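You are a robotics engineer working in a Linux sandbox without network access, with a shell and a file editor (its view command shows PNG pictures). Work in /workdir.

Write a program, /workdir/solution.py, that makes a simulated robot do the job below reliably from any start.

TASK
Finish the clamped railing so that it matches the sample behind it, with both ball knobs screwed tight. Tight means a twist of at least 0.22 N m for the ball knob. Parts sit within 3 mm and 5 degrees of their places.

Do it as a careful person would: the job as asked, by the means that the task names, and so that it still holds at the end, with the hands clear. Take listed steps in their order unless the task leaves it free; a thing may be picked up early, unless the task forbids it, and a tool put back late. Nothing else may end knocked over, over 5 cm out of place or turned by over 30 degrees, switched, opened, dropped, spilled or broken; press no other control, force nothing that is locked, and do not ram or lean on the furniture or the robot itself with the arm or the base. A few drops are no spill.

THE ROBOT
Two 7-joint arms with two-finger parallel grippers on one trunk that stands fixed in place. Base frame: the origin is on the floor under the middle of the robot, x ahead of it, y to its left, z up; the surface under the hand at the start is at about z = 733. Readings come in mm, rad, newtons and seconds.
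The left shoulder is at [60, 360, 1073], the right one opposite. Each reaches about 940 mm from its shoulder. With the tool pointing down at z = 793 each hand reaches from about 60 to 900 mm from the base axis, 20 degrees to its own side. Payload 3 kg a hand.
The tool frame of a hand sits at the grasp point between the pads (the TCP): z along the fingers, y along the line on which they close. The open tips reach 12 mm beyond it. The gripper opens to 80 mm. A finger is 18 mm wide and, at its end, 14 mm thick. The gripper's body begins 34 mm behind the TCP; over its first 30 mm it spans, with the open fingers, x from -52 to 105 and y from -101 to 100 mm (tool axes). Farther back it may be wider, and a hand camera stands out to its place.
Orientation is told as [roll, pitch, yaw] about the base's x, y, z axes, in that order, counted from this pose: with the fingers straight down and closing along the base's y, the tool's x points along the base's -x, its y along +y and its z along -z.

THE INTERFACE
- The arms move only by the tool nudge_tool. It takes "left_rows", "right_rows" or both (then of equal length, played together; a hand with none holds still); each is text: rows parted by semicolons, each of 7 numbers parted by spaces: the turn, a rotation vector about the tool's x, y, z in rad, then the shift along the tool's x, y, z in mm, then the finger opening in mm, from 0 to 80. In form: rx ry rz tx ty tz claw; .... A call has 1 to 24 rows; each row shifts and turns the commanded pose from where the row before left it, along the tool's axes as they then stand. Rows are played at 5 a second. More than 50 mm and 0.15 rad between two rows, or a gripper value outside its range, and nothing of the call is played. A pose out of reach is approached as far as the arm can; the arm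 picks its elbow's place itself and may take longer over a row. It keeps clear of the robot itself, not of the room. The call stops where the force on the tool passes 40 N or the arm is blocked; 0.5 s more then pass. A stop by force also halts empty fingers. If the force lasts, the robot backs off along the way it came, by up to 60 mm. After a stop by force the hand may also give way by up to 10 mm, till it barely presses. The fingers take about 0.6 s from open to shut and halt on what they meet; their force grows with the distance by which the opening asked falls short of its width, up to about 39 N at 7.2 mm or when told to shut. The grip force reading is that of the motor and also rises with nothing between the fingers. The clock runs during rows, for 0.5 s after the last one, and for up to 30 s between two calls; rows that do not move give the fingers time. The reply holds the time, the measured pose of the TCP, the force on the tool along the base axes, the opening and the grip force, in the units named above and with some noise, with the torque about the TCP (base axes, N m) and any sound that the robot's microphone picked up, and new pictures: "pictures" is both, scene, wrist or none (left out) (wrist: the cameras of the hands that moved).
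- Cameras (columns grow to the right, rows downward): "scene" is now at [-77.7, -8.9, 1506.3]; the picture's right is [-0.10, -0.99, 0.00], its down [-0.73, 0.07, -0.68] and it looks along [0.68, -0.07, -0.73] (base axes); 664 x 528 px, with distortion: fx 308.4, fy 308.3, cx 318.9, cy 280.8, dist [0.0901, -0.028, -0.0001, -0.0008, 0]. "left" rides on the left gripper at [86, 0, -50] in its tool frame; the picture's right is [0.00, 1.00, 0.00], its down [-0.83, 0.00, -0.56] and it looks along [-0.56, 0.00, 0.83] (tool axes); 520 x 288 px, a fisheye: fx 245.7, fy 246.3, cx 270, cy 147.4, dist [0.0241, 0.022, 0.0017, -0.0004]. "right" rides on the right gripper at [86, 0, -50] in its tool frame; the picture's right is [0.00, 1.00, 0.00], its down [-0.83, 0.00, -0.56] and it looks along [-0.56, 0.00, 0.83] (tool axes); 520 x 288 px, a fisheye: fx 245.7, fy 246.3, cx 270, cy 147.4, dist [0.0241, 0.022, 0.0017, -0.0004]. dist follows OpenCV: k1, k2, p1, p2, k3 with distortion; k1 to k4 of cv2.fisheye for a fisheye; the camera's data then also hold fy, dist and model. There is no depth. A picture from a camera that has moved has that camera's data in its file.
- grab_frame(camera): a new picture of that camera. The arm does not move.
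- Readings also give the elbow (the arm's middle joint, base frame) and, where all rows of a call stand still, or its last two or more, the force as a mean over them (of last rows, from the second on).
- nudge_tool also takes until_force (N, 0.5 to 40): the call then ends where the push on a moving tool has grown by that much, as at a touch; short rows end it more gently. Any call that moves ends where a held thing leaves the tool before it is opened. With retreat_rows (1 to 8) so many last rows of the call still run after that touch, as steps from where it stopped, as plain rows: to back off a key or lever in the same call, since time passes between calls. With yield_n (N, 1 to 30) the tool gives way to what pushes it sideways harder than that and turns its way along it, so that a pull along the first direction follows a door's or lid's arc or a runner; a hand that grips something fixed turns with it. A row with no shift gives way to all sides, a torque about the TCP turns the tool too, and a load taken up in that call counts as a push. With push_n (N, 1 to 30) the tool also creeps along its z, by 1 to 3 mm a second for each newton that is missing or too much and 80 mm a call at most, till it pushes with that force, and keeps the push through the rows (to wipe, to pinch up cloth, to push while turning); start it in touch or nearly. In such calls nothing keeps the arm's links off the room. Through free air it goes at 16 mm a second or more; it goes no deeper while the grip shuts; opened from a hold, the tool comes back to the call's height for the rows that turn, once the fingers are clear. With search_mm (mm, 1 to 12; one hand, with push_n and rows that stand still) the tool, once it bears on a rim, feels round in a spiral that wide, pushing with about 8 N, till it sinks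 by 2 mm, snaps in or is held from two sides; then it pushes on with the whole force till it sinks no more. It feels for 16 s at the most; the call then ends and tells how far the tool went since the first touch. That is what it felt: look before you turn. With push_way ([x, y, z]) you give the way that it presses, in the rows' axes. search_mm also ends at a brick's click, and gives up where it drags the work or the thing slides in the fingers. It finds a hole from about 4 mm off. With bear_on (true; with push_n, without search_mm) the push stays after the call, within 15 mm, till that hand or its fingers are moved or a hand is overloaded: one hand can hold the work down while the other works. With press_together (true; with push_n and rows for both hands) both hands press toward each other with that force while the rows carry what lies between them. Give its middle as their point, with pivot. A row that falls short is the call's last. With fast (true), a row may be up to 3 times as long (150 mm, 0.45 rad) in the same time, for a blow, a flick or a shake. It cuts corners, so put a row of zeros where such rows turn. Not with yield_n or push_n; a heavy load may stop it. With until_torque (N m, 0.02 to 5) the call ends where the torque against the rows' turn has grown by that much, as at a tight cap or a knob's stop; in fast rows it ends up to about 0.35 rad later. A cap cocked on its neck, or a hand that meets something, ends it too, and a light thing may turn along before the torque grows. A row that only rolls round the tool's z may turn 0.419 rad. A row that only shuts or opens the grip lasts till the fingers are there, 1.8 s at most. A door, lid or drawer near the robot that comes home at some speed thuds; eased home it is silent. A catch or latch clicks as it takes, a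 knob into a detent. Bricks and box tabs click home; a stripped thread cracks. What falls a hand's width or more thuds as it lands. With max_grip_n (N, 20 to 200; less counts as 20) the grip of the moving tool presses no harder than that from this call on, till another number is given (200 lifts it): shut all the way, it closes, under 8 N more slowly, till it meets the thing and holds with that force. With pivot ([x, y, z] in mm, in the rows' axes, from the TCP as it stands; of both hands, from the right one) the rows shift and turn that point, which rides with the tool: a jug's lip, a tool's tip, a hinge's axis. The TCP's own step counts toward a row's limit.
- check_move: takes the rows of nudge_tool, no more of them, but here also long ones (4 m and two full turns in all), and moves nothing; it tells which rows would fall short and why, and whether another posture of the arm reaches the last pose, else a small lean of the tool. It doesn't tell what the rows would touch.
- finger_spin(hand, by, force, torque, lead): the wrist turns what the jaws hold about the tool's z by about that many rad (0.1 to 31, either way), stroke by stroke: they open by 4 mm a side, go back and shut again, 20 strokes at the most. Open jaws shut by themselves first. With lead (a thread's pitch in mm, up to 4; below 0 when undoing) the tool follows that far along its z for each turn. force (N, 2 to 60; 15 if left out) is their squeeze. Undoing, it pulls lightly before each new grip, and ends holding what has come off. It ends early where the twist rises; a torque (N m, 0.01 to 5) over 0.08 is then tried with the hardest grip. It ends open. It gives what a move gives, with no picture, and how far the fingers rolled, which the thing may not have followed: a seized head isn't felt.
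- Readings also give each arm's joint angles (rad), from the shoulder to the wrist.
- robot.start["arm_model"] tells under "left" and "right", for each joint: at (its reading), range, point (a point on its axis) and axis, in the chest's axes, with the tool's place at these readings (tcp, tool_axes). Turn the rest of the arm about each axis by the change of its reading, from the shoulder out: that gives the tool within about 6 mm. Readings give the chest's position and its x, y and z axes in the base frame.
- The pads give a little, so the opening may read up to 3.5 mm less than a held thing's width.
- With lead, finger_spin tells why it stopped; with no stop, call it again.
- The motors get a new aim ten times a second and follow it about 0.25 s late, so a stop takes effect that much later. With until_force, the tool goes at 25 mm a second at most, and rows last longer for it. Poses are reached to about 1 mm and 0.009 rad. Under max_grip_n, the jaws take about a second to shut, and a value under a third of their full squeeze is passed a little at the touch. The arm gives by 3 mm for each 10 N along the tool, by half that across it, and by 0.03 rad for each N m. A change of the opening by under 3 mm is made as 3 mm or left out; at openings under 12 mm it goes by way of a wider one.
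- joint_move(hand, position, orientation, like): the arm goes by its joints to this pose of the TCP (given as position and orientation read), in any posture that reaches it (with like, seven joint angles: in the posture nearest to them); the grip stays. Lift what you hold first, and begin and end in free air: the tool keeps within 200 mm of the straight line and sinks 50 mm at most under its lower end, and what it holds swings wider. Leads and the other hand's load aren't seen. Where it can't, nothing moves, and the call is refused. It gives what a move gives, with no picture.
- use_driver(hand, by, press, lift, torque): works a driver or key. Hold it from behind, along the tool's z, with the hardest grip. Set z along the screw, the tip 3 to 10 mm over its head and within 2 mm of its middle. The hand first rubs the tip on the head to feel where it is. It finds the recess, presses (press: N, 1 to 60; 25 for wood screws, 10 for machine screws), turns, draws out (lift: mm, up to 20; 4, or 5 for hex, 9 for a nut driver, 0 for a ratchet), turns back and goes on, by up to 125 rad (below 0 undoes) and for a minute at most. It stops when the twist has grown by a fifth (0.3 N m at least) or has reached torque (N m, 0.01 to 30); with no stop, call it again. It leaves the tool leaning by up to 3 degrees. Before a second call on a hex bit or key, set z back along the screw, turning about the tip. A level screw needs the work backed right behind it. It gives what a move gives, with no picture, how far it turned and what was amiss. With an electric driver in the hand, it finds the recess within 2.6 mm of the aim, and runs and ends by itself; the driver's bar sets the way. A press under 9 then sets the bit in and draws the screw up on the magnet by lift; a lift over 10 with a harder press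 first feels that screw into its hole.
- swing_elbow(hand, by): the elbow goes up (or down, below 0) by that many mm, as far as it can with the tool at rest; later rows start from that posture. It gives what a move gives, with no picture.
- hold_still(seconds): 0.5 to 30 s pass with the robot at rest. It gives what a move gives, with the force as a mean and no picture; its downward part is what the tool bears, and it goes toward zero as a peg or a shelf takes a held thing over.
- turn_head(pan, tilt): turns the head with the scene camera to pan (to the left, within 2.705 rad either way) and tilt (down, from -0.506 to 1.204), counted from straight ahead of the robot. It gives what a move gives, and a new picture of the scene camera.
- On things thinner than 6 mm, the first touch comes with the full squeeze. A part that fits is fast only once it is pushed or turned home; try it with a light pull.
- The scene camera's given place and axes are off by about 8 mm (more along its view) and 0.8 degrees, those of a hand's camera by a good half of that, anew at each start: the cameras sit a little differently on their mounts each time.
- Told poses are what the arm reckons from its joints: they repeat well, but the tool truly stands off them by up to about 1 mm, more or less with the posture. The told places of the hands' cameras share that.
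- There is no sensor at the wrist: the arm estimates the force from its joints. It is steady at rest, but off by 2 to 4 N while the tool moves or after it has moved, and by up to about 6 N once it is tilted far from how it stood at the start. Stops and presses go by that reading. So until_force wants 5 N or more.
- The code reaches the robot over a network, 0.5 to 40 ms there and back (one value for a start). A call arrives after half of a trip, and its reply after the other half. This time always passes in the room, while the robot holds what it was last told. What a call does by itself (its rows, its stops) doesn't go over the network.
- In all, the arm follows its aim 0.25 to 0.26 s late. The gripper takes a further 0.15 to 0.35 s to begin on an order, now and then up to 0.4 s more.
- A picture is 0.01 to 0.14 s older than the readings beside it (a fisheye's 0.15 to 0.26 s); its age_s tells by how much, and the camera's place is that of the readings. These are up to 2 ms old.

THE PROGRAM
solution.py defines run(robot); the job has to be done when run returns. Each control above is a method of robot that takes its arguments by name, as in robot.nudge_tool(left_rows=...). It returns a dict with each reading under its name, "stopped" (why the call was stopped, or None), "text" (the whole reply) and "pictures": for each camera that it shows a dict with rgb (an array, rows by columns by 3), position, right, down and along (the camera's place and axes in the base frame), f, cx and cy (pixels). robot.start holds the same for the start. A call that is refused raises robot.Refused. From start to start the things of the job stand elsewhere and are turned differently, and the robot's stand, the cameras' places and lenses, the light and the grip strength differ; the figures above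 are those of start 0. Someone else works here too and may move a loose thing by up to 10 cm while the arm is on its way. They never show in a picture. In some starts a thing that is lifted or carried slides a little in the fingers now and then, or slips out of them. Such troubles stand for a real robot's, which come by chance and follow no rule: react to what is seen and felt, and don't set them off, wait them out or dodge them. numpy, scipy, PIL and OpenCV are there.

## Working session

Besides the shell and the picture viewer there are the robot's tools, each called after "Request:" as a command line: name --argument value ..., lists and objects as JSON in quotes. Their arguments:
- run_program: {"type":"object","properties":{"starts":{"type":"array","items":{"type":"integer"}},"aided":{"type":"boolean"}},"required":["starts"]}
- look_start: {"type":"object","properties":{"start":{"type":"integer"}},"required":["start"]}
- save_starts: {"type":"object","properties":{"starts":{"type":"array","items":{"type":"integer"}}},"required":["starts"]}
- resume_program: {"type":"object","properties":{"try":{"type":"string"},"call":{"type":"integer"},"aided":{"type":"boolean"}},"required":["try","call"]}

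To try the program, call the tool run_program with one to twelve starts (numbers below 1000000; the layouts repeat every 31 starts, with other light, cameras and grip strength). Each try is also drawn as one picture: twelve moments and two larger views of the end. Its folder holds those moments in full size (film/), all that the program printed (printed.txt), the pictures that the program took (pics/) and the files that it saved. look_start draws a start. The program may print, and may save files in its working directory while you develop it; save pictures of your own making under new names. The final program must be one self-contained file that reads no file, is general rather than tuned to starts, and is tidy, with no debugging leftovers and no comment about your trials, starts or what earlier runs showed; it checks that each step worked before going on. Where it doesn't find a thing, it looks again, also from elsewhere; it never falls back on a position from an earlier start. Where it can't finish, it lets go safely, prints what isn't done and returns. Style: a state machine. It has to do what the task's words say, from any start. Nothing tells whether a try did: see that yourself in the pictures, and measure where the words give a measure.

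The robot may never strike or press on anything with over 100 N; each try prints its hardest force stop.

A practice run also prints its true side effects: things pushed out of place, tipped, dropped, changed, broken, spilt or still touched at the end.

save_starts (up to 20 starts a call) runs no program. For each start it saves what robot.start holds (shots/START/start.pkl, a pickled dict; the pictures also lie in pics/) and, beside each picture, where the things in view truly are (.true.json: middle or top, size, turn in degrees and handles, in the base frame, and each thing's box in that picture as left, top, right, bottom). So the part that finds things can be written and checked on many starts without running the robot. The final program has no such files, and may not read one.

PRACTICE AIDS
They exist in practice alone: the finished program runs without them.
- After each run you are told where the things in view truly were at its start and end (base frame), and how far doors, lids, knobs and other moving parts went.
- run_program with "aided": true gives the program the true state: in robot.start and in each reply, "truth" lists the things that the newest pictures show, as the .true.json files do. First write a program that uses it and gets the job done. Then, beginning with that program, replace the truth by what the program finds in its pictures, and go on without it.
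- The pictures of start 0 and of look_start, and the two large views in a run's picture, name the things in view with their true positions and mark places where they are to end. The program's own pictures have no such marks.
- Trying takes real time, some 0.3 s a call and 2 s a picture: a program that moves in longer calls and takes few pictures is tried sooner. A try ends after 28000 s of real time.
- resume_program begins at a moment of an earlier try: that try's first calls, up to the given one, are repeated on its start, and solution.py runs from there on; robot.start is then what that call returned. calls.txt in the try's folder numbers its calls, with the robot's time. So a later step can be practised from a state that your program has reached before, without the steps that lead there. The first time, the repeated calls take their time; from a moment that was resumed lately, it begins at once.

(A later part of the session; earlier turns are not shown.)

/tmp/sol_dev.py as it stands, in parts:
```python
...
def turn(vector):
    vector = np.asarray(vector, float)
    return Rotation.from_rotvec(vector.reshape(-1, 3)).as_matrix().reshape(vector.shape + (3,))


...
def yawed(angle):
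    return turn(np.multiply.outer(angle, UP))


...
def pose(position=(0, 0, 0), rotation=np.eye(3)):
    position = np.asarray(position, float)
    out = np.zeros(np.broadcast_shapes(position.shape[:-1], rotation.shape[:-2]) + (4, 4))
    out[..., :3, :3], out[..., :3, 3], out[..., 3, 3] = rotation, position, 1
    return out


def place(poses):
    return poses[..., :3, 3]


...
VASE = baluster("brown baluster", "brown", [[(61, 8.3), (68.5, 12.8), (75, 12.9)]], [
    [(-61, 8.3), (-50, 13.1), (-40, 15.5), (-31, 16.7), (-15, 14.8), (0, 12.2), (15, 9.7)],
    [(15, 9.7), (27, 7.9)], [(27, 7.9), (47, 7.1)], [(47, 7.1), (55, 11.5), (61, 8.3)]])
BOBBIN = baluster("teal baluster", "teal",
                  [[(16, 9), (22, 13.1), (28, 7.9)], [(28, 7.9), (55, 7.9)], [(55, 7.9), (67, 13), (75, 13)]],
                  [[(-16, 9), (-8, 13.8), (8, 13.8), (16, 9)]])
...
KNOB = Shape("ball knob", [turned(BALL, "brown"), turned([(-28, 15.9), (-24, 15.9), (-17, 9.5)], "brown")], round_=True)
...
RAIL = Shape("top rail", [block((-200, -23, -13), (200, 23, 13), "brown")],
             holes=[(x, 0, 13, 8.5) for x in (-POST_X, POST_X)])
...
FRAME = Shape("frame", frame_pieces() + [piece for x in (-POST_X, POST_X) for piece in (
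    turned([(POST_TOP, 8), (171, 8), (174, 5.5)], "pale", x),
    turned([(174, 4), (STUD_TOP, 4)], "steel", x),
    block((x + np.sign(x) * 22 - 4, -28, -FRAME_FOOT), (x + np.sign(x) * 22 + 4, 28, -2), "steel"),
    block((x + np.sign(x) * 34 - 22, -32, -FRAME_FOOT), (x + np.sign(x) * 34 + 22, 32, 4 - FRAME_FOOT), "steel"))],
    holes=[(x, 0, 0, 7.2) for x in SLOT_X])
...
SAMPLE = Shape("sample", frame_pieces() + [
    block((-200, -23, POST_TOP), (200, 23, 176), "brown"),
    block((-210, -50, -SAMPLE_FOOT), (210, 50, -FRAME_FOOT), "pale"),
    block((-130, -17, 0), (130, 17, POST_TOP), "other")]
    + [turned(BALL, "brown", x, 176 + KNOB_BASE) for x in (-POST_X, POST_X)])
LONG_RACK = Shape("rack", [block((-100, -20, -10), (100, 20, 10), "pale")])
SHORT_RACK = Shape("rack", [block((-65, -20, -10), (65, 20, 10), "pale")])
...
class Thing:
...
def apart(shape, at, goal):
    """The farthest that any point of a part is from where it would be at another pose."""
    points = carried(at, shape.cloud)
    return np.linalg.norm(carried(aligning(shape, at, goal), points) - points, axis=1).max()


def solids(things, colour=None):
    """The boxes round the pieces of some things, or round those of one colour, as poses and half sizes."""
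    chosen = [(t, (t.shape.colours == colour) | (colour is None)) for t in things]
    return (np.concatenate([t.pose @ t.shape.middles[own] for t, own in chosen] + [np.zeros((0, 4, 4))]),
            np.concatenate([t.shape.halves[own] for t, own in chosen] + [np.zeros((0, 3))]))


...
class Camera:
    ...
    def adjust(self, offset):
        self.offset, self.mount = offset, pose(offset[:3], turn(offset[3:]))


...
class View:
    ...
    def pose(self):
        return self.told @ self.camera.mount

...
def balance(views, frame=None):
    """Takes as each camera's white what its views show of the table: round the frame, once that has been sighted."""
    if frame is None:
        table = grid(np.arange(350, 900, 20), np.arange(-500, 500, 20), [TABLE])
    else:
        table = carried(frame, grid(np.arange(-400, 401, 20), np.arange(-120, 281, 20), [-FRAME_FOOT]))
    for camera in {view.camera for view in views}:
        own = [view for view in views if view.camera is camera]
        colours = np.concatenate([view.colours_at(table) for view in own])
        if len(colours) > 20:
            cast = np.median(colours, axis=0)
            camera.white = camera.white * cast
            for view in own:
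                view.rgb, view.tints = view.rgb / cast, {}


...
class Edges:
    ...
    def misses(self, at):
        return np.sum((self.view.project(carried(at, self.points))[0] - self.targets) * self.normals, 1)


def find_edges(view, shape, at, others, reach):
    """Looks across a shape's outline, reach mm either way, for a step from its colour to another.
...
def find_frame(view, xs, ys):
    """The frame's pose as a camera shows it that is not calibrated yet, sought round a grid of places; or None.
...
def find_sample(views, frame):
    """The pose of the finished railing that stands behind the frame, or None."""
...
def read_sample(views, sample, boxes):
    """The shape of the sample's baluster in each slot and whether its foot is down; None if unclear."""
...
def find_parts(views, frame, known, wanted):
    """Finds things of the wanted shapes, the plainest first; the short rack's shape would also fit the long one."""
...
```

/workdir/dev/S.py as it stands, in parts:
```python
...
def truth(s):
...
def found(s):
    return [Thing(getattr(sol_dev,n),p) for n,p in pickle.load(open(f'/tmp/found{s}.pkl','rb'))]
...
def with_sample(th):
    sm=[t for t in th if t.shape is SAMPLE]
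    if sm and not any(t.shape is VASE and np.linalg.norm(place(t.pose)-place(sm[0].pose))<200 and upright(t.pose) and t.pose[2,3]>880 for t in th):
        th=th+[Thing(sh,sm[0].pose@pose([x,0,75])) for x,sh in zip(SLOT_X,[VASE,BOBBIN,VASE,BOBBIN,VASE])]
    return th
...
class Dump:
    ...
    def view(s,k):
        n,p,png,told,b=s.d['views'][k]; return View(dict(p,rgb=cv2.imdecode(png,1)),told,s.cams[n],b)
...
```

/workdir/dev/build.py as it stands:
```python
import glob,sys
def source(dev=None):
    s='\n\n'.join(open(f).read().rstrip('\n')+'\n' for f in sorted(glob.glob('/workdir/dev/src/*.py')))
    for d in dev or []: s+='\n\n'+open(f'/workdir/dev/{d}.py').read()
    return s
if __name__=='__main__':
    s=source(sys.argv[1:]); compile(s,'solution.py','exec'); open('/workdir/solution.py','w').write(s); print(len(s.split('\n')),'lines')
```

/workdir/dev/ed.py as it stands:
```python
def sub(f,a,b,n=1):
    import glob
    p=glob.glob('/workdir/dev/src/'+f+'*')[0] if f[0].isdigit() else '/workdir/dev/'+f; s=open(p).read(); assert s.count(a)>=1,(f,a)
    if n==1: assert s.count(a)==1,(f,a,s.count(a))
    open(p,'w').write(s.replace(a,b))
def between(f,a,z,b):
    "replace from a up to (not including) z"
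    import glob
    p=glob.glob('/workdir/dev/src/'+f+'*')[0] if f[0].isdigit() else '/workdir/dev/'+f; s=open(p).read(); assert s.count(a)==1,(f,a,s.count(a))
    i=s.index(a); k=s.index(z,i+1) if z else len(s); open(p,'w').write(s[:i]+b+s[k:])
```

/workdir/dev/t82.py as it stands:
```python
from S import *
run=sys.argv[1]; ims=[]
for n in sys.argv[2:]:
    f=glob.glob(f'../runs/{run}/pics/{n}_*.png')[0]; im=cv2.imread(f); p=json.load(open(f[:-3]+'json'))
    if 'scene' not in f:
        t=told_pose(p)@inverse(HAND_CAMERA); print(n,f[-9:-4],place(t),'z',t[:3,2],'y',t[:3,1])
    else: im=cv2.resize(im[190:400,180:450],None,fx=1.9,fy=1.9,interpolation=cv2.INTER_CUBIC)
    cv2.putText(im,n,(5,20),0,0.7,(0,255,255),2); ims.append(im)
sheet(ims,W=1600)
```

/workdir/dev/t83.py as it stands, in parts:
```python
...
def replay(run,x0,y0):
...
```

```bash
cd /workdir/dev; export OMP_NUM_THREADS=1 OPENBLAS_NUM_THREADS=1; python3 - <<'EOF'
from ed import *
sub('03','''    """Takes as each camera's white what its views show of the table: round the frame, once that has been sighted."""
''','''    """Takes as each camera's white what its views show of the table: round the frame, once that has been sighted.

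    Wood and shadows have less blue than the bare table, and glints have more.
    """
''')
sub('03','''            cast = np.median(colours, axis=0)
''','''            low, high = np.quantile(colours[:, 2], (0.6, 0.9))
            cast = np.median(colours[(low <= colours[:, 2]) & (colours[:, 2] <= high)], axis=0)
''')
EOF
cat > t87.py <<'EOF'
from S import *
import collections
R=collections.defaultdict(list)
def sup(sh,p,vs,b):
    E=[find_edges(v,sh,p,b,2.5) for v in vs]; good=sum((e.weights>.3).sum() for e in E); due=sum(((e.weights>.3)|e.due).sum() for e in E)
    miss=np.concatenate([e.misses(p)[e.weights>.3] for e in E if len(e.points)]+[[0]]); return good/max(due,1),good,np.mean(miss)
fs=[f for f in sorted(glob.glob('../runs/0[23]*/dump.pkl')) if int(f[8:11])>=32][int(sys.argv[1])::2]
for f in fs:
    D=Dump(f[8:-9]); k=max(i for i,x in enumerate(D.d['fits']) if x[0]=='FRAME' and len(x[3])>8); F=D.d['fits'][k][2]; res=[]
    ks=list(range(k+1,len(D.d['fits']),2))
    for new in (0,1):
        if new: balance([D.view(i) for i in D.d['fits'][k][3]],F)
        res.append([sup(sh,p,vs,b) for sh,g,p,vs,b in map(D.fit,ks)])
    for i,a,b in zip(ks,*res):
        R[D.d['fits'][i][0]].append(a+b)
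        if a[1]>20 and b[0]<a[0]-0.1: print('worse',f[8:-9],i,D.d['fits'][i][0],np.round(a,2),np.round(b,2))
np.set_printoptions(precision=3)
for k,v in R.items(): v=np.array(v); print(k,len(v),'old',v[:,:3].mean(0),'new',v[:,3:].mean(0),'p5',np.percentile(v[v[:,1]>20][:,[0,3]],5,axis=0))
EOF
(timeout 560 python3 t87.py 0 > /tmp/a1.txt 2>&1 & timeout 560 python3 t87.py 1 > /tmp/a2.txt 2>&1; wait); cat /tmp/a1.txt /tmp/a2.txt
```

```text
VASE 207 old [  0.876 124.478   0.025] new [  0.879 124.705  -0.033] p5 [0.78  0.777]
FRAME 199 old [  0.817 109.075   0.057] new [  0.837 110.98    0.049] p5 [0.66  0.784]
RAIL 39 old [  0.957 107.205   0.127] new [  0.963 107.513   0.116] p5 [0.879 0.882]
BOBBIN 72 old [  0.947 135.236   0.025] new [  0.951 135.903   0.034] p5 [0.881 0.912]
KNOB 83 old [ 0.964 50.904  0.052] new [ 0.973 51.193  0.009] p5 [0.906 0.932]
VASE 201 old [  0.925 134.468   0.116] new [  0.927 134.617   0.049] p5 [0.867 0.878]
FRAME 204 old [  0.804 108.299   0.098] new [  0.827 110.417   0.086] p5 [0.629 0.718]
BOBBIN 62 old [  0.956 137.226   0.045] new [  0.957 137.548   0.05 ] p5 [0.908 0.924]
RAIL 36 old [  0.979 117.75    0.085] new [  0.977 117.528   0.081] p5 [0.863 0.858]
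KNOB 84 old [ 0.93  48.738  0.046] new [ 0.932 48.833  0.012] p5 [0.819 0.836]
```

```bash
cd /workdir/dev; export OMP_NUM_THREADS=1 OPENBLAS_NUM_THREADS=1; cat > t88.py <<'EOF'
from S import *
from t83 import replay
WANT=[VASE]*3+[BOBBIN]*2+[RAIL,KNOB,KNOB,LONG_RACK,SHORT_RACK]
def study(name,s,views,F,extra=''):
    balance(views,F); known=[Thing(FRAME,F)]; Sm=find_sample(views,F)
    if Sm is None: print(name,'NO SAMPLE'); return
    pat=read_sample(views,Sm,solids(known)); ok=pat==[(VASE,True),(BOBBIN,True)]*2+[(VASE,True)]
    known=with_sample(known+[Thing(SAMPLE,Sm)]); th=find_parts(views,F,known,WANT); ref=found(s%31); out=[]
    for t in th:
        sh=t.shape; e=min((min(apart(sh,t.pose@q,r.pose) for q in [pose(),*([pose(rotation=yawed(np.pi))] if not sh.round else [pose(rotation=turn([np.pi,0,0]))] if sh is BOBBIN else [])]) for r in ref if r.shape is sh),default=999)
        out.append(f'{sh.name[:2]}{e:.0f}' if e>3.5 else '.')
    print(name,s%31,'pattern',ok if ok else pat,len(th),' '.join(out),extra,flush=True)
part=int(sys.argv[1])
if part==0:
    for s in (1075,1079,1081,1082):
        F0=truth(s%31)[0]; v,F,_=replay(f'035_start{s}',*place(F0)[:2]); study(f'035_{s}',s,v,F)
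for f in [f for f in sorted(glob.glob('../runs/0[23]*/dump.pkl')) if int(f[8:11])>=29][part::2]:
    D=Dump(f[8:-9]); k=max(i for i,x in enumerate(D.d['fits']) if x[0]=='FRAME' and len(x[3])>8); F=D.d['fits'][k][2]; idx=D.d['fits'][k][3]
    first=next(v for v in map(D.view,range(3,idx[0])) if v.fisheye); off=first.camera.offset; first.camera.adjust(0*off); balance([first],F)
    g=find_frame(first,F[0,3]+20+np.arange(-90,91,9),F[1,3]-20+np.arange(-90,91,9)); first.camera.adjust(off)
    study(f[8:-9],int(f[8:-9].split('start')[1]),[D.view(i) for i in idx],F,'first NONE' if g is None else f'first {np.linalg.norm(place(g-F)):.0f}')
EOF
(timeout 1500 python3 t88.py 0 > /tmp/a1.txt 2>&1 & timeout 1500 python3 t88.py 1 > /tmp/a2.txt 2>&1; wait); cat /tmp/a1.txt /tmp/a2.txt
```

```text
035_1075 21 pattern True 10 . . ba4 . . . . te4 . ra4 
035_1079 25 pattern True 10 . . . . . . . . . . 
035_1081 27 pattern True 10 . . . . . . . . . . 
035_1082 28 pattern True 10 . . . . . . . . . . 
029_start2015 0 pattern True 10 . . . . . . . . . . first 7
029_start2017 2 pattern True 10 . . . . . . . . . . first 9
029_start2019 4 pattern True 10 . . . . . . . . . . first 5
029_start2021 6 pattern True 10 . . . . . . . . br5 . first 6
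029_start2023 8 pattern True 10 . . . . . . . . . . first 3
029_start2025 10 pattern True 10 . . . . . . . . . . first 10
030_start2027 12 pattern True 10 . . . . . . . . . . first 8
030_start2029 14 pattern True 10 . . . . . . . . . . first 6
030_start2031 16 pattern True 10 . . . . . . . . . . first 4
030_start2033 18 pattern True 10 . . . . . . . . . . first 2
030_start2035 20 pattern True 10 . . . . . . . . . . first 7
031_start2037 22 pattern True 10 . . . . . . . . . . first 7
031_start2039 24 pattern True 10 . . . . . . . . . . first 3
031_start2041 26 pattern True 10 . . . . . . . . . . first 5
031_start2043 28 pattern True 10 . . . . . . . . . . first 6
031_start2045 30 pattern True 10 . . . . . . . . . . first 3
032_start1026 3 pattern True 10 . . . . . . . . . . first 5
032_start1028 5 pattern True 10 . . . . . . . . . . first 10
032_start1030 7 pattern True 10 . . . . . . . . . . first 3
032_start1051 28 pattern True 10 . . . . . . . . . . first 8
033_start1055 1 pattern True 10 . . . . . . . . . . first 7
033_start1064 10 pattern True 10 . . . . . . . . . . first 8
033_start1066 12 pattern True 10 . . . . . . . . . . first 7
033_start1069 15 pattern True 10 . . . . . . . . . . first 13
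034_start1071 17 pattern True 10 . . . . . . . . . . first 7
034_start1073 19 pattern True 10 . . . . . . . . . . first 7
034_start1077 23 pattern True 10 . . . . . . . . . . first 6
034_start1080 26 pattern True 10 . . . . . . . . . . first 5
029_start2016 1 pattern True 10 . . . . . . . . . . first 14
029_start2018 3 pattern True 10 . . . . . . . . . . first 11
029_start2020 5 pattern True 10 . . . . . . . . . . first 8
029_start2022 7 pattern True 10 . . . . . . . . . . first 4
029_start2024 9 pattern True 10 . . . . . . . . . . first 5
030_start2026 11 pattern True 10 . . . . . . . . . . first 5
030_start2028 13 pattern True 10 . . . . . . . . . . first 6
030_start2030 15 pattern True 10 . . . . . . . . . . first 12
030_start2032 17 pattern True 10 . . . . . . . . . . first 6
030_start2034 19 pattern True 10 . . . . . . . . . . first 6
031_start2036 21 pattern True 10 . . . . . . . . . . first 2
031_start2038 23 pattern True 10 . . . . . . . . . . first 3
031_start2040 25 pattern True 10 . . . . . . . . . . first 8
031_start2042 27 pattern True 10 . . . . . . . . . . first 8
031_start2044 29 pattern True 10 . . . . . . . . . . first 5
032_start1025 2 pattern True 10 . . . . . . . . . . first 8
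032_start1027 4 pattern True 10 . . . . . . . . . . first 7
032_start1029 6 pattern True 10 . . . . . . . . . . first 5
032_start1043 20 pattern True 10 . . . . . . . . . . first 5
033_start1054 0 pattern True 10 . . . . . . . . . . first 5
033_start1063 9 pattern True 10 . . . . . . . . . . first 7
033_start1065 11 pattern True 10 . . . . . . . . . . first 8
033_start1068 14 pattern True 10 . . . . . . . . . . first 3
034_start1070 16 pattern True 10 . . . . . . . . . . first 6
034_start1072 18 pattern True 10 . . . . . . . . . . first 8
034_start1076 22 pattern True 10 . . . . . . . . . . first 11
034_start1078 24 pattern True 10 . . . . . . . . . . first 8
```

```bash
cd /workdir; python3 dev/build.py; awk 'length>120' solution.py | wc -l; mkdir -p /tmp/src_v13; cp dev/src/* /tmp/src_v13/; diff /tmp/final_v12.py solution.py
```

```text
2471 lines
0
331c331
< @dataclass
---
> @dataclass(eq=False)
335c335
<     white: np.ndarray = None
---
>     white: np.ndarray = field(default_factory=lambda: np.ones(3, np.float32))
368,374c368
<         self.rgb = np.asarray(picture["rgb"], np.float32)
<         if camera.white is None:
<             table = grid(np.arange(350, 900, 20), np.arange(-500, 500, 20), [TABLE])
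<             pixels, seen = self.project(table)
<             seen &= ~hidden(self.eye, table, robot_boxes, 10)
<             camera.white = np.median(self.sample(pixels[seen]), axis=0)
<         self.rgb, self.tints = self.rgb / camera.white, {}
---
>         self.rgb, self.tints = np.asarray(picture["rgb"], np.float32) / camera.white, {}
421a416,440
>     def colours_at(self, points):
>         """The colours of those of some points that lie in the picture and are not behind the robot."""
>         pixels, seen = self.project(points)
>         return self.sample(pixels[seen & ~hidden(self.eye, points, self.robot_boxes, 10)])
> 
> 
> def balance(views, frame=None):
>     """Takes as each camera's white what its views show of the table: round the frame, once that has been sighted.
> 
>     Wood and shadows have less blue than the bare table, and glints have more.
>     """
>     if frame is None:
>         table = grid(np.arange(350, 900, 20), np.arange(-500, 500, 20), [TABLE])
>     else:
>         table = carried(frame, grid(np.arange(-400, 401, 20), np.arange(-120, 281, 20), [-FRAME_FOOT]))
>     for camera in {view.camera for view in views}:
>         own = [view for view in views if view.camera is camera]
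>         colours = np.concatenate([view.colours_at(table) for view in own])
>         if len(colours) > 20:
>             low, high = np.quantile(colours[:, 2], (0.6, 0.9))
>             cast = np.median(colours[(low <= colours[:, 2]) & (colours[:, 2] <= high)], axis=0)
>             camera.white = camera.white * cast
>             for view in own:
>                 view.rgb, view.tints = view.rgb / cast, {}
> 
1468,1469c1487
<         for name, picture in pictures.items():
<             self.view(name, picture)
---
>         balance([self.view(name, picture) for name, picture in pictures.items()])
1610c1628
<         """Takes a hand to its side of the table, and the arm to an easy posture."""
---
>         """Takes a hand to its side of the table, with the fingers as they are, and the arm to an easy posture."""
1613c1631
<         if self.miss(hand, rest) > 5 and not self.travel(hand, rest, terrain, opening=80):
---
>         if self.miss(hand, rest) > 5 and not self.travel(hand, rest, terrain):
1696a1715,1720
>     def missing_racks(self):
>         return [shape for shape in (LONG_RACK, SHORT_RACK) if all(thing.shape is not shape for thing in self.fixtures)]
> 
>     def all_found(self):
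>         return not self.missing() and not self.missing_racks()
> 
1737c1761,1764
<             frame = view and find_frame(view, x + np.arange(-90, 91, 9), y + np.arange(-90, 91, 9))
---
>             if view is None:
>                 continue
>             balance([view], rough)
>             frame = find_frame(view, x + np.arange(-90, 91, 9), y + np.arange(-90, 91, 9))
1826,1827c1853
<         earlier, self.loose = self.loose, []
<         racks = [shape for shape in (LONG_RACK, SHORT_RACK) if all(thing.shape is not shape for thing in self.fixtures)]
---
>         earlier, self.loose, racks = self.loose, [], self.missing_racks()
2033a2060
>         balance(views, self.scene.frame)
2037c2064
<         return self.survey if self.scene.missing() else self.choose
---
>         return self.choose if self.scene.all_found() else self.survey
2040c2067
<         """Looks over the table again, and from other distances as long as a part is missing."""
---
>         """Looks over the table again, and from other distances as long as something is missing."""
2046c2073
<             if not self.scene.missing():
---
>             if self.scene.all_found():
2383c2410
<         """Puts down what the hand still holds, opens it and lifts it clear."""
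---
>         """Puts down what the hand still holds, opens it unless it is shut on nothing, and lifts it clear."""
2399c2426,2427
<             rig.grip(hand, max(rig.width(hand) + 10, 30))
---
>             if rig.width(hand) > 2:
>                 rig.grip(hand, max(rig.width(hand) + 10, 30))
```

Request:
run_program --starts '[1082,1075]'

```text
start 1082: the program ran to its end; ended at 1246 s after 400 calls; force stops 0; side effects: none; picture: runs/036_start1082/film.png
truly, at the start (base frame, mm): brown vase baluster middle [614.0, 404.0, 749.0], turned 63.0 degrees; teal bobbin baluster middle [660.0, -310.0, 828.0], turned -90.0 degrees; brown vase baluster middle [839.0, 292.0, 749.0], turned -4.0 degrees; teal bobbin baluster middle [730.0, -310.0, 828.0], turned -90.0 degrees; brown vase baluster middle [640.0, 4.0, 749.0], turned -180.0 degrees; top rail middle [566.0, 61.0, 746.0], turned -90.0 degrees; ball knob middle [572.0, -275.0, 757.0], turned -82.0 degrees; ball knob middle [488.0, -270.0, 757.0], turned -106.0 degrees
truly, at the end (base frame, mm): brown vase baluster middle [690.0, 112.0, 844.0], turned 134.0 degrees; teal bobbin baluster middle [690.0, 56.0, 844.0], turned -45.0 degrees; brown vase baluster middle [690.0, 0.0, 844.0], turned -17.0 degrees; teal bobbin baluster middle [690.0, -56.0, 844.0], turned -53.0 degrees; brown vase baluster middle [690.0, -112.0, 844.0], turned -170.0 degrees; top rail middle [690.0, -1.0, 932.0], turned -90.0 degrees; ball knob middle [690.0, 178.0, 969.0], turned -51.0 degrees; ball knob middle [690.0, -178.0, 969.0], turned -135.0 degrees
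The railing is finished and both ball knobs are tight.

start 1075: the program ran to its end; ended at 1153 s after 355 calls; force stops 0; side effects: none; picture: runs/036_start1075/film.png
truly, at the start (base frame, mm): brown vase baluster middle [819.0, -222.0, 749.0], turned -64.0 degrees; teal bobbin baluster middle [660.0, -710.0, 828.0], turned -90.0 degrees; brown vase baluster middle [638.0, -215.0, 749.0], turned 149.0 degrees; teal bobbin baluster middle [730.0, -710.0, 828.0], turned -90.0 degrees; brown vase baluster middle [814.0, -58.0, 749.0], turned 51.0 degrees; top rail middle [532.0, -338.0, 746.0], turned -79.0 degrees; ball knob middle [424.0, -552.0, 757.0], turned 60.0 degrees; ball knob middle [515.0, -787.0, 757.0], turned 85.0 degrees
truly, at the end (base frame, mm): brown vase baluster middle [690.0, -512.0, 844.0], turned 10.0 degrees; teal bobbin baluster middle [690.0, -456.0, 844.0], turned -105.0 degrees; brown vase baluster middle [690.0, -400.0, 844.0], turned 114.0 degrees; teal bobbin baluster middle [690.0, -344.0, 844.0], turned -21.0 degrees; brown vase baluster middle [691.0, -287.0, 844.0], turned -136.0 degrees; top rail middle [690.0, -399.0, 932.0], turned -90.0 degrees; ball knob middle [690.0, -222.0, 969.0], turned 96.0 degrees; ball knob middle [690.0, -578.0, 969.0], turned 112.0 degrees
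The railing is finished and both ball knobs are tight.
```

Request:
run_program --starts '[1056,1057,1058,1059,1060,1061,1062,1110]'

```text
start 1056: the program ran to its end; ended at 1035 s after 328 calls; force stops 0; side effects: none; picture: runs/037_start1056/film.png
truly, at the start (base frame, mm): brown vase baluster middle [573.0, 61.0, 749.0], turned -162.0 degrees; teal bobbin baluster middle [760.0, -410.0, 828.0], turned -90.0 degrees; brown vase baluster middle [654.0, 141.0, 749.0], turned 63.0 degrees; teal bobbin baluster middle [830.0, -410.0, 828.0], turned -90.0 degrees; brown vase baluster middle [785.0, 309.0, 749.0], turned -146.0 degrees; top rail middle [644.0, -100.0, 746.0], turned -91.0 degrees; ball knob middle [581.0, -359.0, 757.0], turned 12.0 degrees; ball knob middle [620.0, -459.0, 757.0], turned -52.0 degrees
truly, at the end (base frame, mm): brown vase baluster middle [790.0, -100.0, 844.0], turned 28.0 degrees; teal bobbin baluster middle [790.0, -156.0, 844.0], turned -37.0 degrees; brown vase baluster middle [790.0, 12.0, 844.0], turned 118.0 degrees; teal bobbin baluster middle [790.0, -44.0, 844.0], turned -36.0 degrees; brown vase baluster middle [790.0, -212.0, 844.0], turned 56.0 degrees; top rail middle [790.0, -100.0, 932.0], turned -90.0 degrees; ball knob middle [790.0, -278.0, 969.0], turned 17.0 degrees; ball knob middle [790.0, 78.0, 969.0], turned -110.0 degrees
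Setback: the ball knob is no longer where it was.
The railing is finished and both ball knobs are tight.

start 1057: the program ran to its end; ended at 1115 s after 346 calls; force stops 0; side effects: none; picture: runs/037_start1057/film.png
truly, at the start (base frame, mm): brown vase baluster middle [695.0, -42.0, 749.0], turned 178.0 degrees; teal bobbin baluster middle [710.0, -460.0, 828.0], turned -90.0 degrees; brown vase baluster middle [871.0, 199.0, 749.0], turned -97.0 degrees; teal bobbin baluster middle [780.0, -460.0, 828.0], turned -90.0 degrees; brown vase baluster middle [635.0, 227.0, 749.0], turned 121.0 degrees; top rail middle [564.0, -154.0, 746.0], turned 77.0 degrees; ball knob middle [571.0, -432.0, 757.0], turned -98.0 degrees; ball knob middle [479.0, -417.0, 757.0], turned -75.0 degrees
truly, at the end (base frame, mm): brown vase baluster middle [740.0, -262.0, 844.0], turned -60.0 degrees; teal bobbin baluster middle [740.0, -206.0, 844.0], turned -36.0 degrees; brown vase baluster middle [740.0, -150.0, 844.0], turned 80.0 degrees; teal bobbin baluster middle [740.0, -94.0, 844.0], turned -40.0 degrees; brown vase baluster middle [740.0, -38.0, 844.0], turned 126.0 degrees; top rail middle [741.0, -151.0, 932.0], turned 90.0 degrees; ball knob middle [740.0, -328.0, 969.0], turned -86.0 degrees; ball knob middle [740.0, 28.0, 969.0], turned -55.0 degrees
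Setback: the brown baluster did not follow the fingertips.
The railing is finished and both ball knobs are tight.

start 1058: the program ran to its end; ended at 1442 s after 524 calls; force stops 0; side effects: none; picture: runs/037_start1058/film.png
truly, at the start (base frame, mm): brown vase baluster middle [523.0, 227.0, 749.0], turned 82.0 degrees; teal bobbin baluster middle [660.0, -310.0, 828.0], turned -90.0 degrees; brown vase baluster middle [735.0, -25.0, 749.0], turned -177.0 degrees; teal bobbin baluster middle [730.0, -310.0, 828.0], turned -90.0 degrees; brown vase baluster middle [418.0, 82.0, 749.0], turned 142.0 degrees; top rail middle [578.0, -30.0, 746.0], turned -89.0 degrees; ball knob middle [467.0, -188.0, 757.0], turned -71.0 degrees; ball knob middle [508.0, -294.0, 757.0], turned -133.0 degrees
truly, at the end (base frame, mm): brown vase baluster middle [690.0, 0.0, 844.0], turned -42.0 degrees; teal bobbin baluster middle [691.0, 56.0, 844.0], turned -46.0 degrees; brown vase baluster middle [690.0, 111.0, 844.0], turned -171.0 degrees; teal bobbin baluster middle [690.0, -56.0, 844.0], turned -50.0 degrees; brown vase baluster middle [690.0, -112.0, 844.0], turned -142.0 degrees; top rail middle [690.0, 0.0, 932.0], turned -90.0 degrees; ball knob middle [690.0, -178.0, 969.0], turned -83.0 degrees; ball knob middle [690.0, 178.0, 969.0], turned -104.0 degrees
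Setback: the brown baluster did not come up: stopped in row 4 (right hand): the held thing left the tool; the commanded pose is now the measured one.
Setback: the brown baluster did not come up: stopped in row 5 (left hand): the held thing left the tool; the commanded pose is now the measured one.
Setback: the right hand did not get there: stopped in row 9 (right hand): the held thing left the tool; the commanded pose is now the measured one.
Setback: the right hand did not get there: stopped in row 11 (right hand): the held thing left the tool; the commanded pose is now the measured one.
The railing is finished and both ball knobs are tight.

start 1059: the program ran to its end; ended at 1104 s after 339 calls; force stops 0; side effects: none; picture: runs/037_start1059/film.png
truly, at the start (base frame, mm): brown vase baluster middle [682.0, -89.0, 760.0], turned -23.0 degrees; teal bobbin baluster middle [760.0, -360.0, 828.0], turned -90.0 degrees; brown vase baluster middle [774.0, 359.0, 749.0], turned -102.0 degrees; teal bobbin baluster middle [830.0, -360.0, 828.0], turned -90.0 degrees; brown vase baluster middle [624.0, 261.0, 749.0], turned -139.0 degrees; top rail middle [634.0, -42.0, 746.0], turned -92.0 degrees; ball knob middle [557.0, -203.0, 757.0], turned 75.0 degrees; ball knob middle [582.0, -339.0, 757.0], turned -63.0 degrees
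truly, at the end (base frame, mm): brown vase baluster middle [790.0, -163.0, 844.0], turned 115.0 degrees; teal bobbin baluster middle [790.0, 6.0, 844.0], turned -58.0 degrees; brown vase baluster middle [790.0, 62.0, 844.0], turned 141.0 degrees; teal bobbin baluster middle [790.0, -106.0, 844.0], turned -48.0 degrees; brown vase baluster middle [790.0, -51.0, 844.0], turned 33.0 degrees; top rail middle [791.0, -49.0, 932.0], turned -90.0 degrees; ball knob middle [790.0, -228.0, 969.0], turned 68.0 degrees; ball knob middle [790.0, 128.0, 969.0], turned -30.0 degrees
The railing is finished and both ball knobs are tight.

start 1060: the program ran to its end; ended at 1328 s after 472 calls; force stops 0; side effects: none; picture: runs/037_start1060/film.png
truly, at the start (base frame, mm): brown vase baluster middle [790.0, 386.0, 749.0], turned 42.0 degrees; teal bobbin baluster middle [660.0, -310.0, 828.0], turned -90.0 degrees; brown vase baluster middle [756.0, -22.0, 749.0], turned 19.0 degrees; teal bobbin baluster middle [730.0, -310.0, 828.0], turned -90.0 degrees; brown vase baluster middle [735.0, 382.0, 749.0], turned 57.0 degrees; top rail middle [508.0, 23.0, 746.0], turned 63.0 degrees; ball knob middle [548.0, -237.0, 757.0], turned 175.0 degrees; ball knob middle [468.0, -360.0, 757.0], turned -20.0 degrees
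truly, at the end (base frame, mm): brown vase baluster middle [690.0, 111.0, 844.0], turned 96.0 degrees; teal bobbin baluster middle [690.0, 56.0, 844.0], turned -51.0 degrees; brown vase baluster middle [690.0, -112.0, 844.0], turned 44.0 degrees; teal bobbin baluster middle [690.0, -56.0, 844.0], turned -54.0 degrees; brown vase baluster middle [690.0, 0.0, 844.0], turned 16.0 degrees; top rail middle [690.0, 1.0, 932.0], turned 90.0 degrees; ball knob middle [690.0, -178.0, 969.0], turned 171.0 degrees; ball knob middle [690.0, 178.0, 969.0], turned -101.0 degrees
Setback: the brown baluster did not come up: stopped in row 9 (left hand): the held thing left the tool; the commanded pose is now the measured one.
Setback: the left hand did not get there: stopped in row 7 (left hand): the held thing left the tool; the commanded pose is now the measured one.
Setback: the ball knob did not come up: stopped in row 5 (left hand): the held thing left the tool; the commanded pose is now the measured one.
The railing is finished and both ball knobs are tight.

start 1061: the program ran to its end; ended at 1052 s after 306 calls; force stops 0; side effects: none; picture: runs/037_start1061/film.png
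truly, at the start (base frame, mm): brown vase baluster middle [840.0, 273.0, 749.0], turned -17.0 degrees; teal bobbin baluster middle [660.0, -210.0, 828.0], turned -90.0 degrees; brown vase baluster middle [837.0, 372.0, 749.0], turned 146.0 degrees; teal bobbin baluster middle [730.0, -210.0, 828.0], turned -90.0 degrees; brown vase baluster middle [497.0, 384.0, 749.0], turned 20.0 degrees; top rail middle [498.0, 105.0, 746.0], turned -121.0 degrees; ball knob middle [571.0, -143.0, 757.0], turned -158.0 degrees; ball knob middle [547.0, -246.0, 757.0], turned -79.0 degrees
truly, at the end (base frame, mm): brown vase baluster middle [690.0, -12.0, 844.0], turned 43.0 degrees; teal bobbin baluster middle [690.0, 156.0, 844.0], turned 55.0 degrees; brown vase baluster middle [690.0, 101.0, 844.0], turned -11.0 degrees; teal bobbin baluster middle [690.0, 44.0, 844.0], turned -60.0 degrees; brown vase baluster middle [690.0, 211.0, 844.0], turned 136.0 degrees; top rail middle [690.0, 100.0, 932.0], turned -90.0 degrees; ball knob middle [690.0, 278.0, 969.0], turned -150.0 degrees; ball knob middle [690.0, -78.0, 969.0], turned -72.0 degrees
The railing is finished and both ball knobs are tight.

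start 1062: the program ran to its end; ended at 1161 s after 353 calls; force stops 0; side effects: none; picture: runs/037_start1062/film.png
truly, at the start (base frame, mm): brown vase baluster middle [641.0, 12.0, 749.0], turned 92.0 degrees; teal bobbin baluster middle [710.0, -560.0, 828.0], turned -90.0 degrees; brown vase baluster middle [849.0, -32.0, 749.0], turned 63.0 degrees; teal bobbin baluster middle [780.0, -560.0, 828.0], turned -90.0 degrees; brown vase baluster middle [843.0, -255.0, 749.0], turned 8.0 degrees; top rail middle [595.0, -256.0, 746.0], turned -108.0 degrees; ball knob middle [557.0, -508.0, 757.0], turned -108.0 degrees; ball knob middle [588.0, -599.0, 757.0], turned -131.0 degrees
truly, at the end (base frame, mm): brown vase baluster middle [740.0, -138.0, 844.0], turned -27.0 degrees; teal bobbin baluster middle [740.0, -193.0, 844.0], turned -26.0 degrees; brown vase baluster middle [740.0, -250.0, 844.0], turned -164.0 degrees; teal bobbin baluster middle [740.0, -306.0, 844.0], turned -32.0 degrees; brown vase baluster middle [740.0, -362.0, 844.0], turned 46.0 degrees; top rail middle [741.0, -249.0, 932.0], turned -90.0 degrees; ball knob middle [740.0, -72.0, 969.0], turned -73.0 degrees; ball knob middle [740.0, -428.0, 969.0], turned -138.0 degrees
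Setback: the ball knob is no longer where it was.
The railing is finished and both ball knobs are tight.

start 1110: the program ran to its end; ended at 1432 s after 495 calls; force stops 0; side effects: none; picture: runs/037_start1110/film.png
truly, at the start (base frame, mm): brown vase baluster middle [728.0, 306.0, 749.0], turned -48.0 degrees; teal bobbin baluster middle [760.0, -410.0, 828.0], turned -90.0 degrees; brown vase baluster middle [613.0, 11.0, 749.0], turned 174.0 degrees; teal bobbin baluster middle [830.0, -410.0, 828.0], turned -90.0 degrees; brown vase baluster middle [855.0, -22.0, 749.0], turned -12.0 degrees; top rail middle [699.0, -35.0, 746.0], turned -95.0 degrees; ball knob middle [577.0, -239.0, 757.0], turned -112.0 degrees; ball knob middle [632.0, -490.0, 757.0], turned -128.0 degrees
truly, at the end (base frame, mm): brown vase baluster middle [790.0, 12.0, 844.0], turned 169.0 degrees; teal bobbin baluster middle [790.0, -44.0, 844.0], turned 81.0 degrees; brown vase baluster middle [790.0, -212.0, 844.0], turned 81.0 degrees; teal bobbin baluster middle [790.0, -156.0, 844.0], turned -37.0 degrees; brown vase baluster middle [863.0, -52.0, 749.0], turned -11.0 degrees; top rail middle [531.0, 21.0, 746.0], turned -105.0 degrees; ball knob middle [577.0, -239.0, 757.0], turned -112.0 degrees; ball knob middle [632.0, -490.0, 757.0], turned -128.0 degrees
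Setback: joint_move was refused: it found no way there; nothing moved.
Not done: a brown baluster is not in its place; a top rail is not in its place; a ball knob is not in its place; a ball knob is not in its place.
```

View /workdir/runs/037_start1110/film.png

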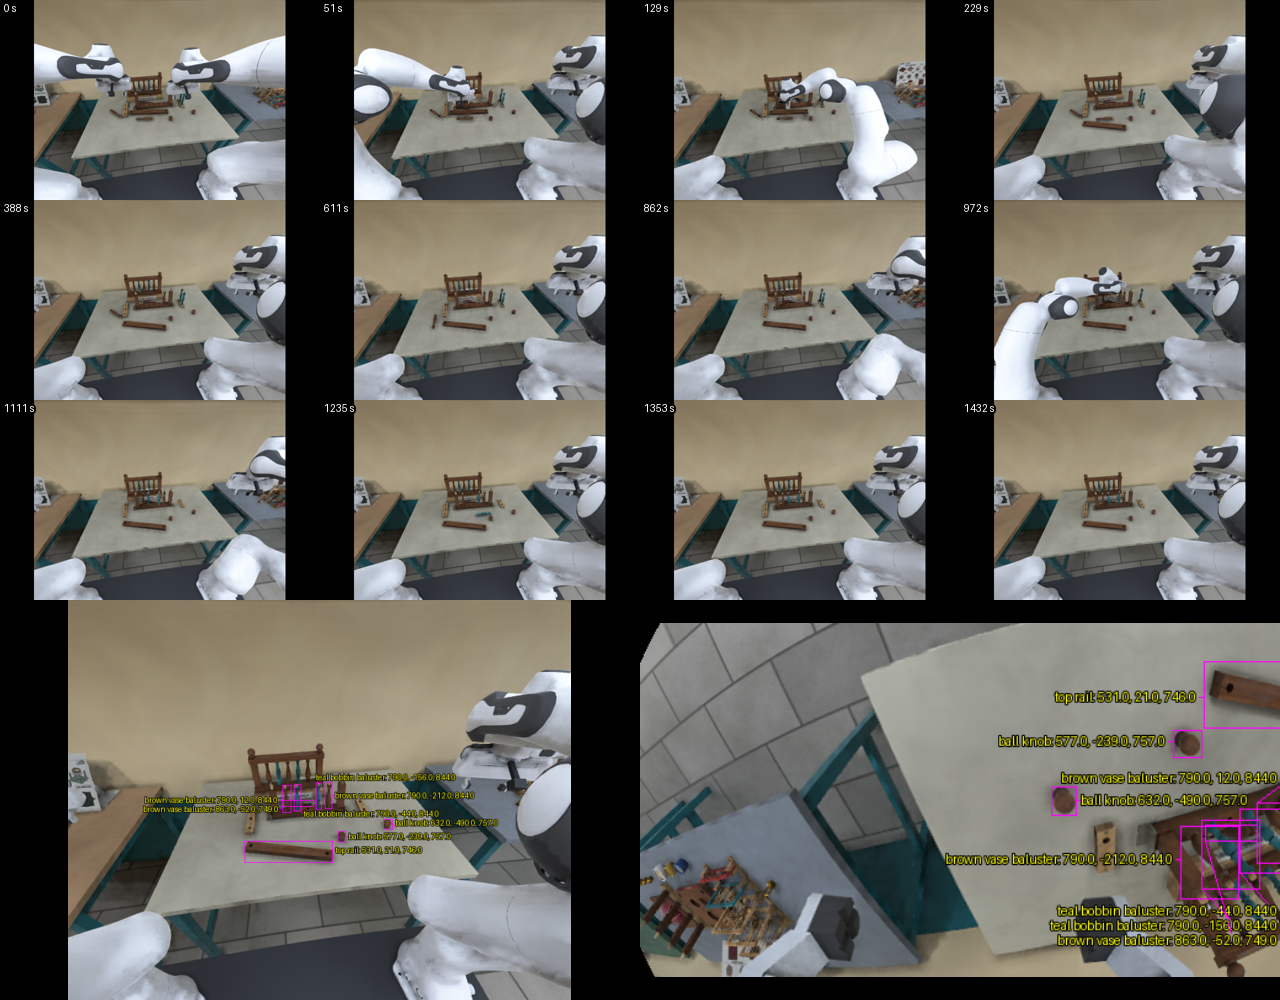

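```bash
cd /workdir; ls runs/037_start1110/pics | grep png | sed 's/.png//; s/_left/l/; s/_right/r/; s/_scene/S/' | tr '\n' ' '; ls -d runs/*start25 runs/*start56 runs/*start87 runs/*1017 runs/*1079 runs/*1110
```

```text
000l 000r 000S 006S 008r 011S 013l 016l 018l 022l 025l 027l 030l 035r 038r 040r 044r 047r 049r 052r 056S 059r 061r 068r 071r 078r 080S 084r 086r 093r 098S 102l 104l 111l 113l 120l 123S 127r 129r 135r 139r 141l 148r 149l 154S 157r 159r 165r 169r 175r 178S 181r 183r 189r 192r 195l 201r 202l 207S 210l 212l 218l 220l 226l 229S 233r 235r 241r 244r 246l 253r 254l 258S 260r 263r 269r 272r 278r 281S 283r 285r 292r 295r 298l 304r 305l 311S 313r 315r 321r 323r 325l 331r 332l 337S 339l 341l 348l 351l 357l 359S 362r 364r 370r 372r 374l 380r 381l 386S 388r 390r 396r 399r 401l 407r 408l 419S 421l 423l 425l 428r 430r 432r 435S 437r 439r 445r 448r 455r 458S 460r 462r 468r 471r 473l 479r 480l 484S 485S 487l 489l 491l 494r 496r 498r 501S 502S 504l 506l 508l 512r 514r 516r 519S 520S 522l 524l 526l 529r 531r 533r 536S runs/014_start25
runs/021_start25
runs/022_start25
runs/025_start25
runs/026_start25
runs/027_start25
runs/027_start56
runs/027_start87
runs/028_start1017
runs/035_start1079
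runs/037_start1110
```

```bash
cd /workdir/dev; export OMP_NUM_THREADS=1 OPENBLAS_NUM_THREADS=1; python3 t82.py 037_start1110 059 061 068 071 078 084 ; cp a.png b.png; ls ../runs/035_start1079/pics | grep png | sed 's/.png//; s/_left/l/; s/_right/r/; s/_scene/S/' | head -70 | tr '\n' ' '; echo; for r in 026_start25 027_start25 027_start56 027_start87 028_start1017; do echo == $r; grep -E "SHOVE|PICK brown baluster \[8[3-9]|SETBACK" ../runs/$r/log.txt | cut -c1-170 | head -14; tail -1 ../runs/$r/printed.txt | cut -c1-80; done
```

```text
059 right [699.48 -33.17 843.08] z [ 0. -0. -1.] y [-1.    0.09 -0.  ]
061 right [699.52 -35.48 777.88] z [ 0. -0. -1.] y [-1.    0.09 -0.  ]
068 right [699.67 -35.41 842.49] z [-0.  0. -1.] y [-1.   0.1  0. ]
071 right [531.26  20.81 777.79] z [-0.   -0.01 -1.  ] y [-0.97  0.26 -0.  ]
078 right [530.51  20.77 842.66] z [-0.  0. -1.] y [-0.97  0.26  0.  ]
084 right [844.22 -55.47 864.68] z [ 0.41  0.29 -0.86] y [ 0.53 -0.85 -0.03]
000l 000r 000S 006S 008r 011S 013l 016l 018l 022l 025l 027l 030l 035r 038r 040r 044r 047r 049r 052r 056S 059r 061r 069r 071r 078r 081S 085r 087r 094r 098S 101l 103l 110l 113l 117r 123l 124r 131S 134l 136l 142l 144l 151l 153S 158r 160r 166r 170r 173l 179r 180l 188S 191r 193r 199r 207S 209l 211l 213l 216r 218r 220r 223S 225r 227r 237S 239l 241l 243l 
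== 026_start25
[138s c60] SHOVE brown baluster [855.  -21.6 748.9] r(37,29,t-2)o0s1.4   (array([ 9.4, -2.1,  0. ]), array([ 5.9, -1.3,  0. ]))
[488s c187] SETBACK the right hand did not get there: stopped in row 11 (right hand): the held thing left the tool; the commanded pose is now the measured one
[570s c222] SETBACK the right hand did not get there: stopped in row 13 (right hand): the held thing left the tool; the commanded pose is now the measured one
Not done: a brown baluster is not in its place; a top rail is not in its place; 
== 027_start25
[140s c61] SHOVE brown baluster [855.4 -21.9 748.5] r(37,29,t-2)o0s-0.2   (array([18.7, -4.3,  0. ]), array([11.7, -2.7,  0. ]))
[562s c183] SETBACK the teal baluster did not come up: stopped in row 5 (right hand): the held thing left the tool; the commanded pose is now the measured one
Setback: the teal baluster did not come up: stopped in row 5 (right hand): the h
== 027_start56
[138s c61] SHOVE brown baluster [855.  -22.1 748.5] r(37,29,t-2)o0s-0.2   (array([ 10.6, -39.4,   0. ]), array([  3.6, -37.8,   0. ]))
[205s c75] SHOVE brown baluster [863.3 -51.3 748.1] r(68,-14,t2)o0s0.0   (array([23. , -6.9,  0. ]), array([11.5, -3.5,  0. ]))
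[259s c87] PICK brown baluster [873.5 -52.7 748.1] r(36,15,t4,k-32)o42s-3.3   
[312s c97] SETBACK the brown baluster did not come up: stopped in row 4 (right hand): the held thing left the tool; the commanded pose is now the measured one
[360s c121] PICK brown baluster [875.5 -80.4 748.4] r(36,15,t4,k-32)o42s-2.6   
[421s c131] SETBACK the brown baluster did not come up: stopped in row 4 (right hand): the held thing left the tool; the commanded pose is now the measured one
[469s c155] PICK brown baluster [867.4 -94.7 748.7] r(36,15,t-6,k-32)o42s-2.4   
[538s c178] SETBACK the brown baluster did not stay where it was laid
[998s c398] SETBACK the ball knob did not come up: stopped in row 8 (right hand): the held thing left the tool; the commanded pose is now the measured one
The railing is finished and both ball knobs are tight.
== 027_start87
[134s c61] SHOVE brown baluster [855.  -22.2 748. ] r(37,29,t-2)o0s-0.2   (array([ 10.7, -39.4,   0. ]), array([  3.7, -37.8,   0. ]))
[200s c75] SHOVE brown baluster [864.2 -51.9 748. ] r(68,-14,t2)o0s0.4   (array([23. , -6.9,  0. ]), array([11.5, -3.4,  0. ]))
[258s c89] SHOVE brown baluster [873.7 -53.4 748. ] r(37,36,t-2)o0s1.3   (array([ 9.1, -3. ,  0. ]), array([ 5.7, -1.9,  0. ]))
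[316s c104] SHOVE brown baluster [878.4 -56.1 748. ] r(37,36,t-2)o0s1.5   (array([  1.5, -25.8,   0. ]), array([ -2. , -24.7,   0. ]))
[355s c119] SHOVE brown baluster [876.2 -80.4 747.9] r(37,36,t-2)o0s1.5   (array([-13. ,  -8.1,   0. ]), array([-9.7, -9.3,  0. ]))
[421s c133] SHOVE brown baluster [848.  -83.5 747.9] r(68,-14,t1)o0s0.3   (array([23.5, -4.9,  0. ]), array([11.8, -2.4,  0. ]))
[484s c146] SHOVE brown baluster [864.9 -86.3 747.9] r(37,29,t-2)o0s1.9   (array([  3.3, -25.6,   0. ]), array([ -0.2, -24.7,   0. ]))
[553s c162] SHOVE brown baluster [ 862.7 -111.6  747.8] r(37,29,t-2)o0s1.4   (array([  6.4, -14. ,   0. ]), array([  2.9, -13.1,   0. ]))
== 028_start1017
[128s c60] SHOVE brown baluster [854.9 -22.2 747.9] r(37,29,t-2)o0s-0.2   (array([ 10.6, -39.4,   0. ]), array([  3.6, -37.8,   0. ]))
[311s c103] SETBACK the brown baluster did not come up: stopped in row 5 (right hand): the held thing left the tool; the commanded pose is now the measured one
[359s c128] SHOVE brown baluster [862.5 -56.9 748.6] r(68,-14,t2)o0s0.5   (array([23.2, -6.2,  0. ]), array([11.6, -3.1,  0. ]))
[424s c140] SHOVE brown baluster [876.6 -60.3 748.5] r(37,36,t-2)o0s1.5   (array([ -8.3, -60.2,   0. ]), array([-11.7, -59.2,   0. ]))
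The railing is finished and both ball knobs are tight.
```

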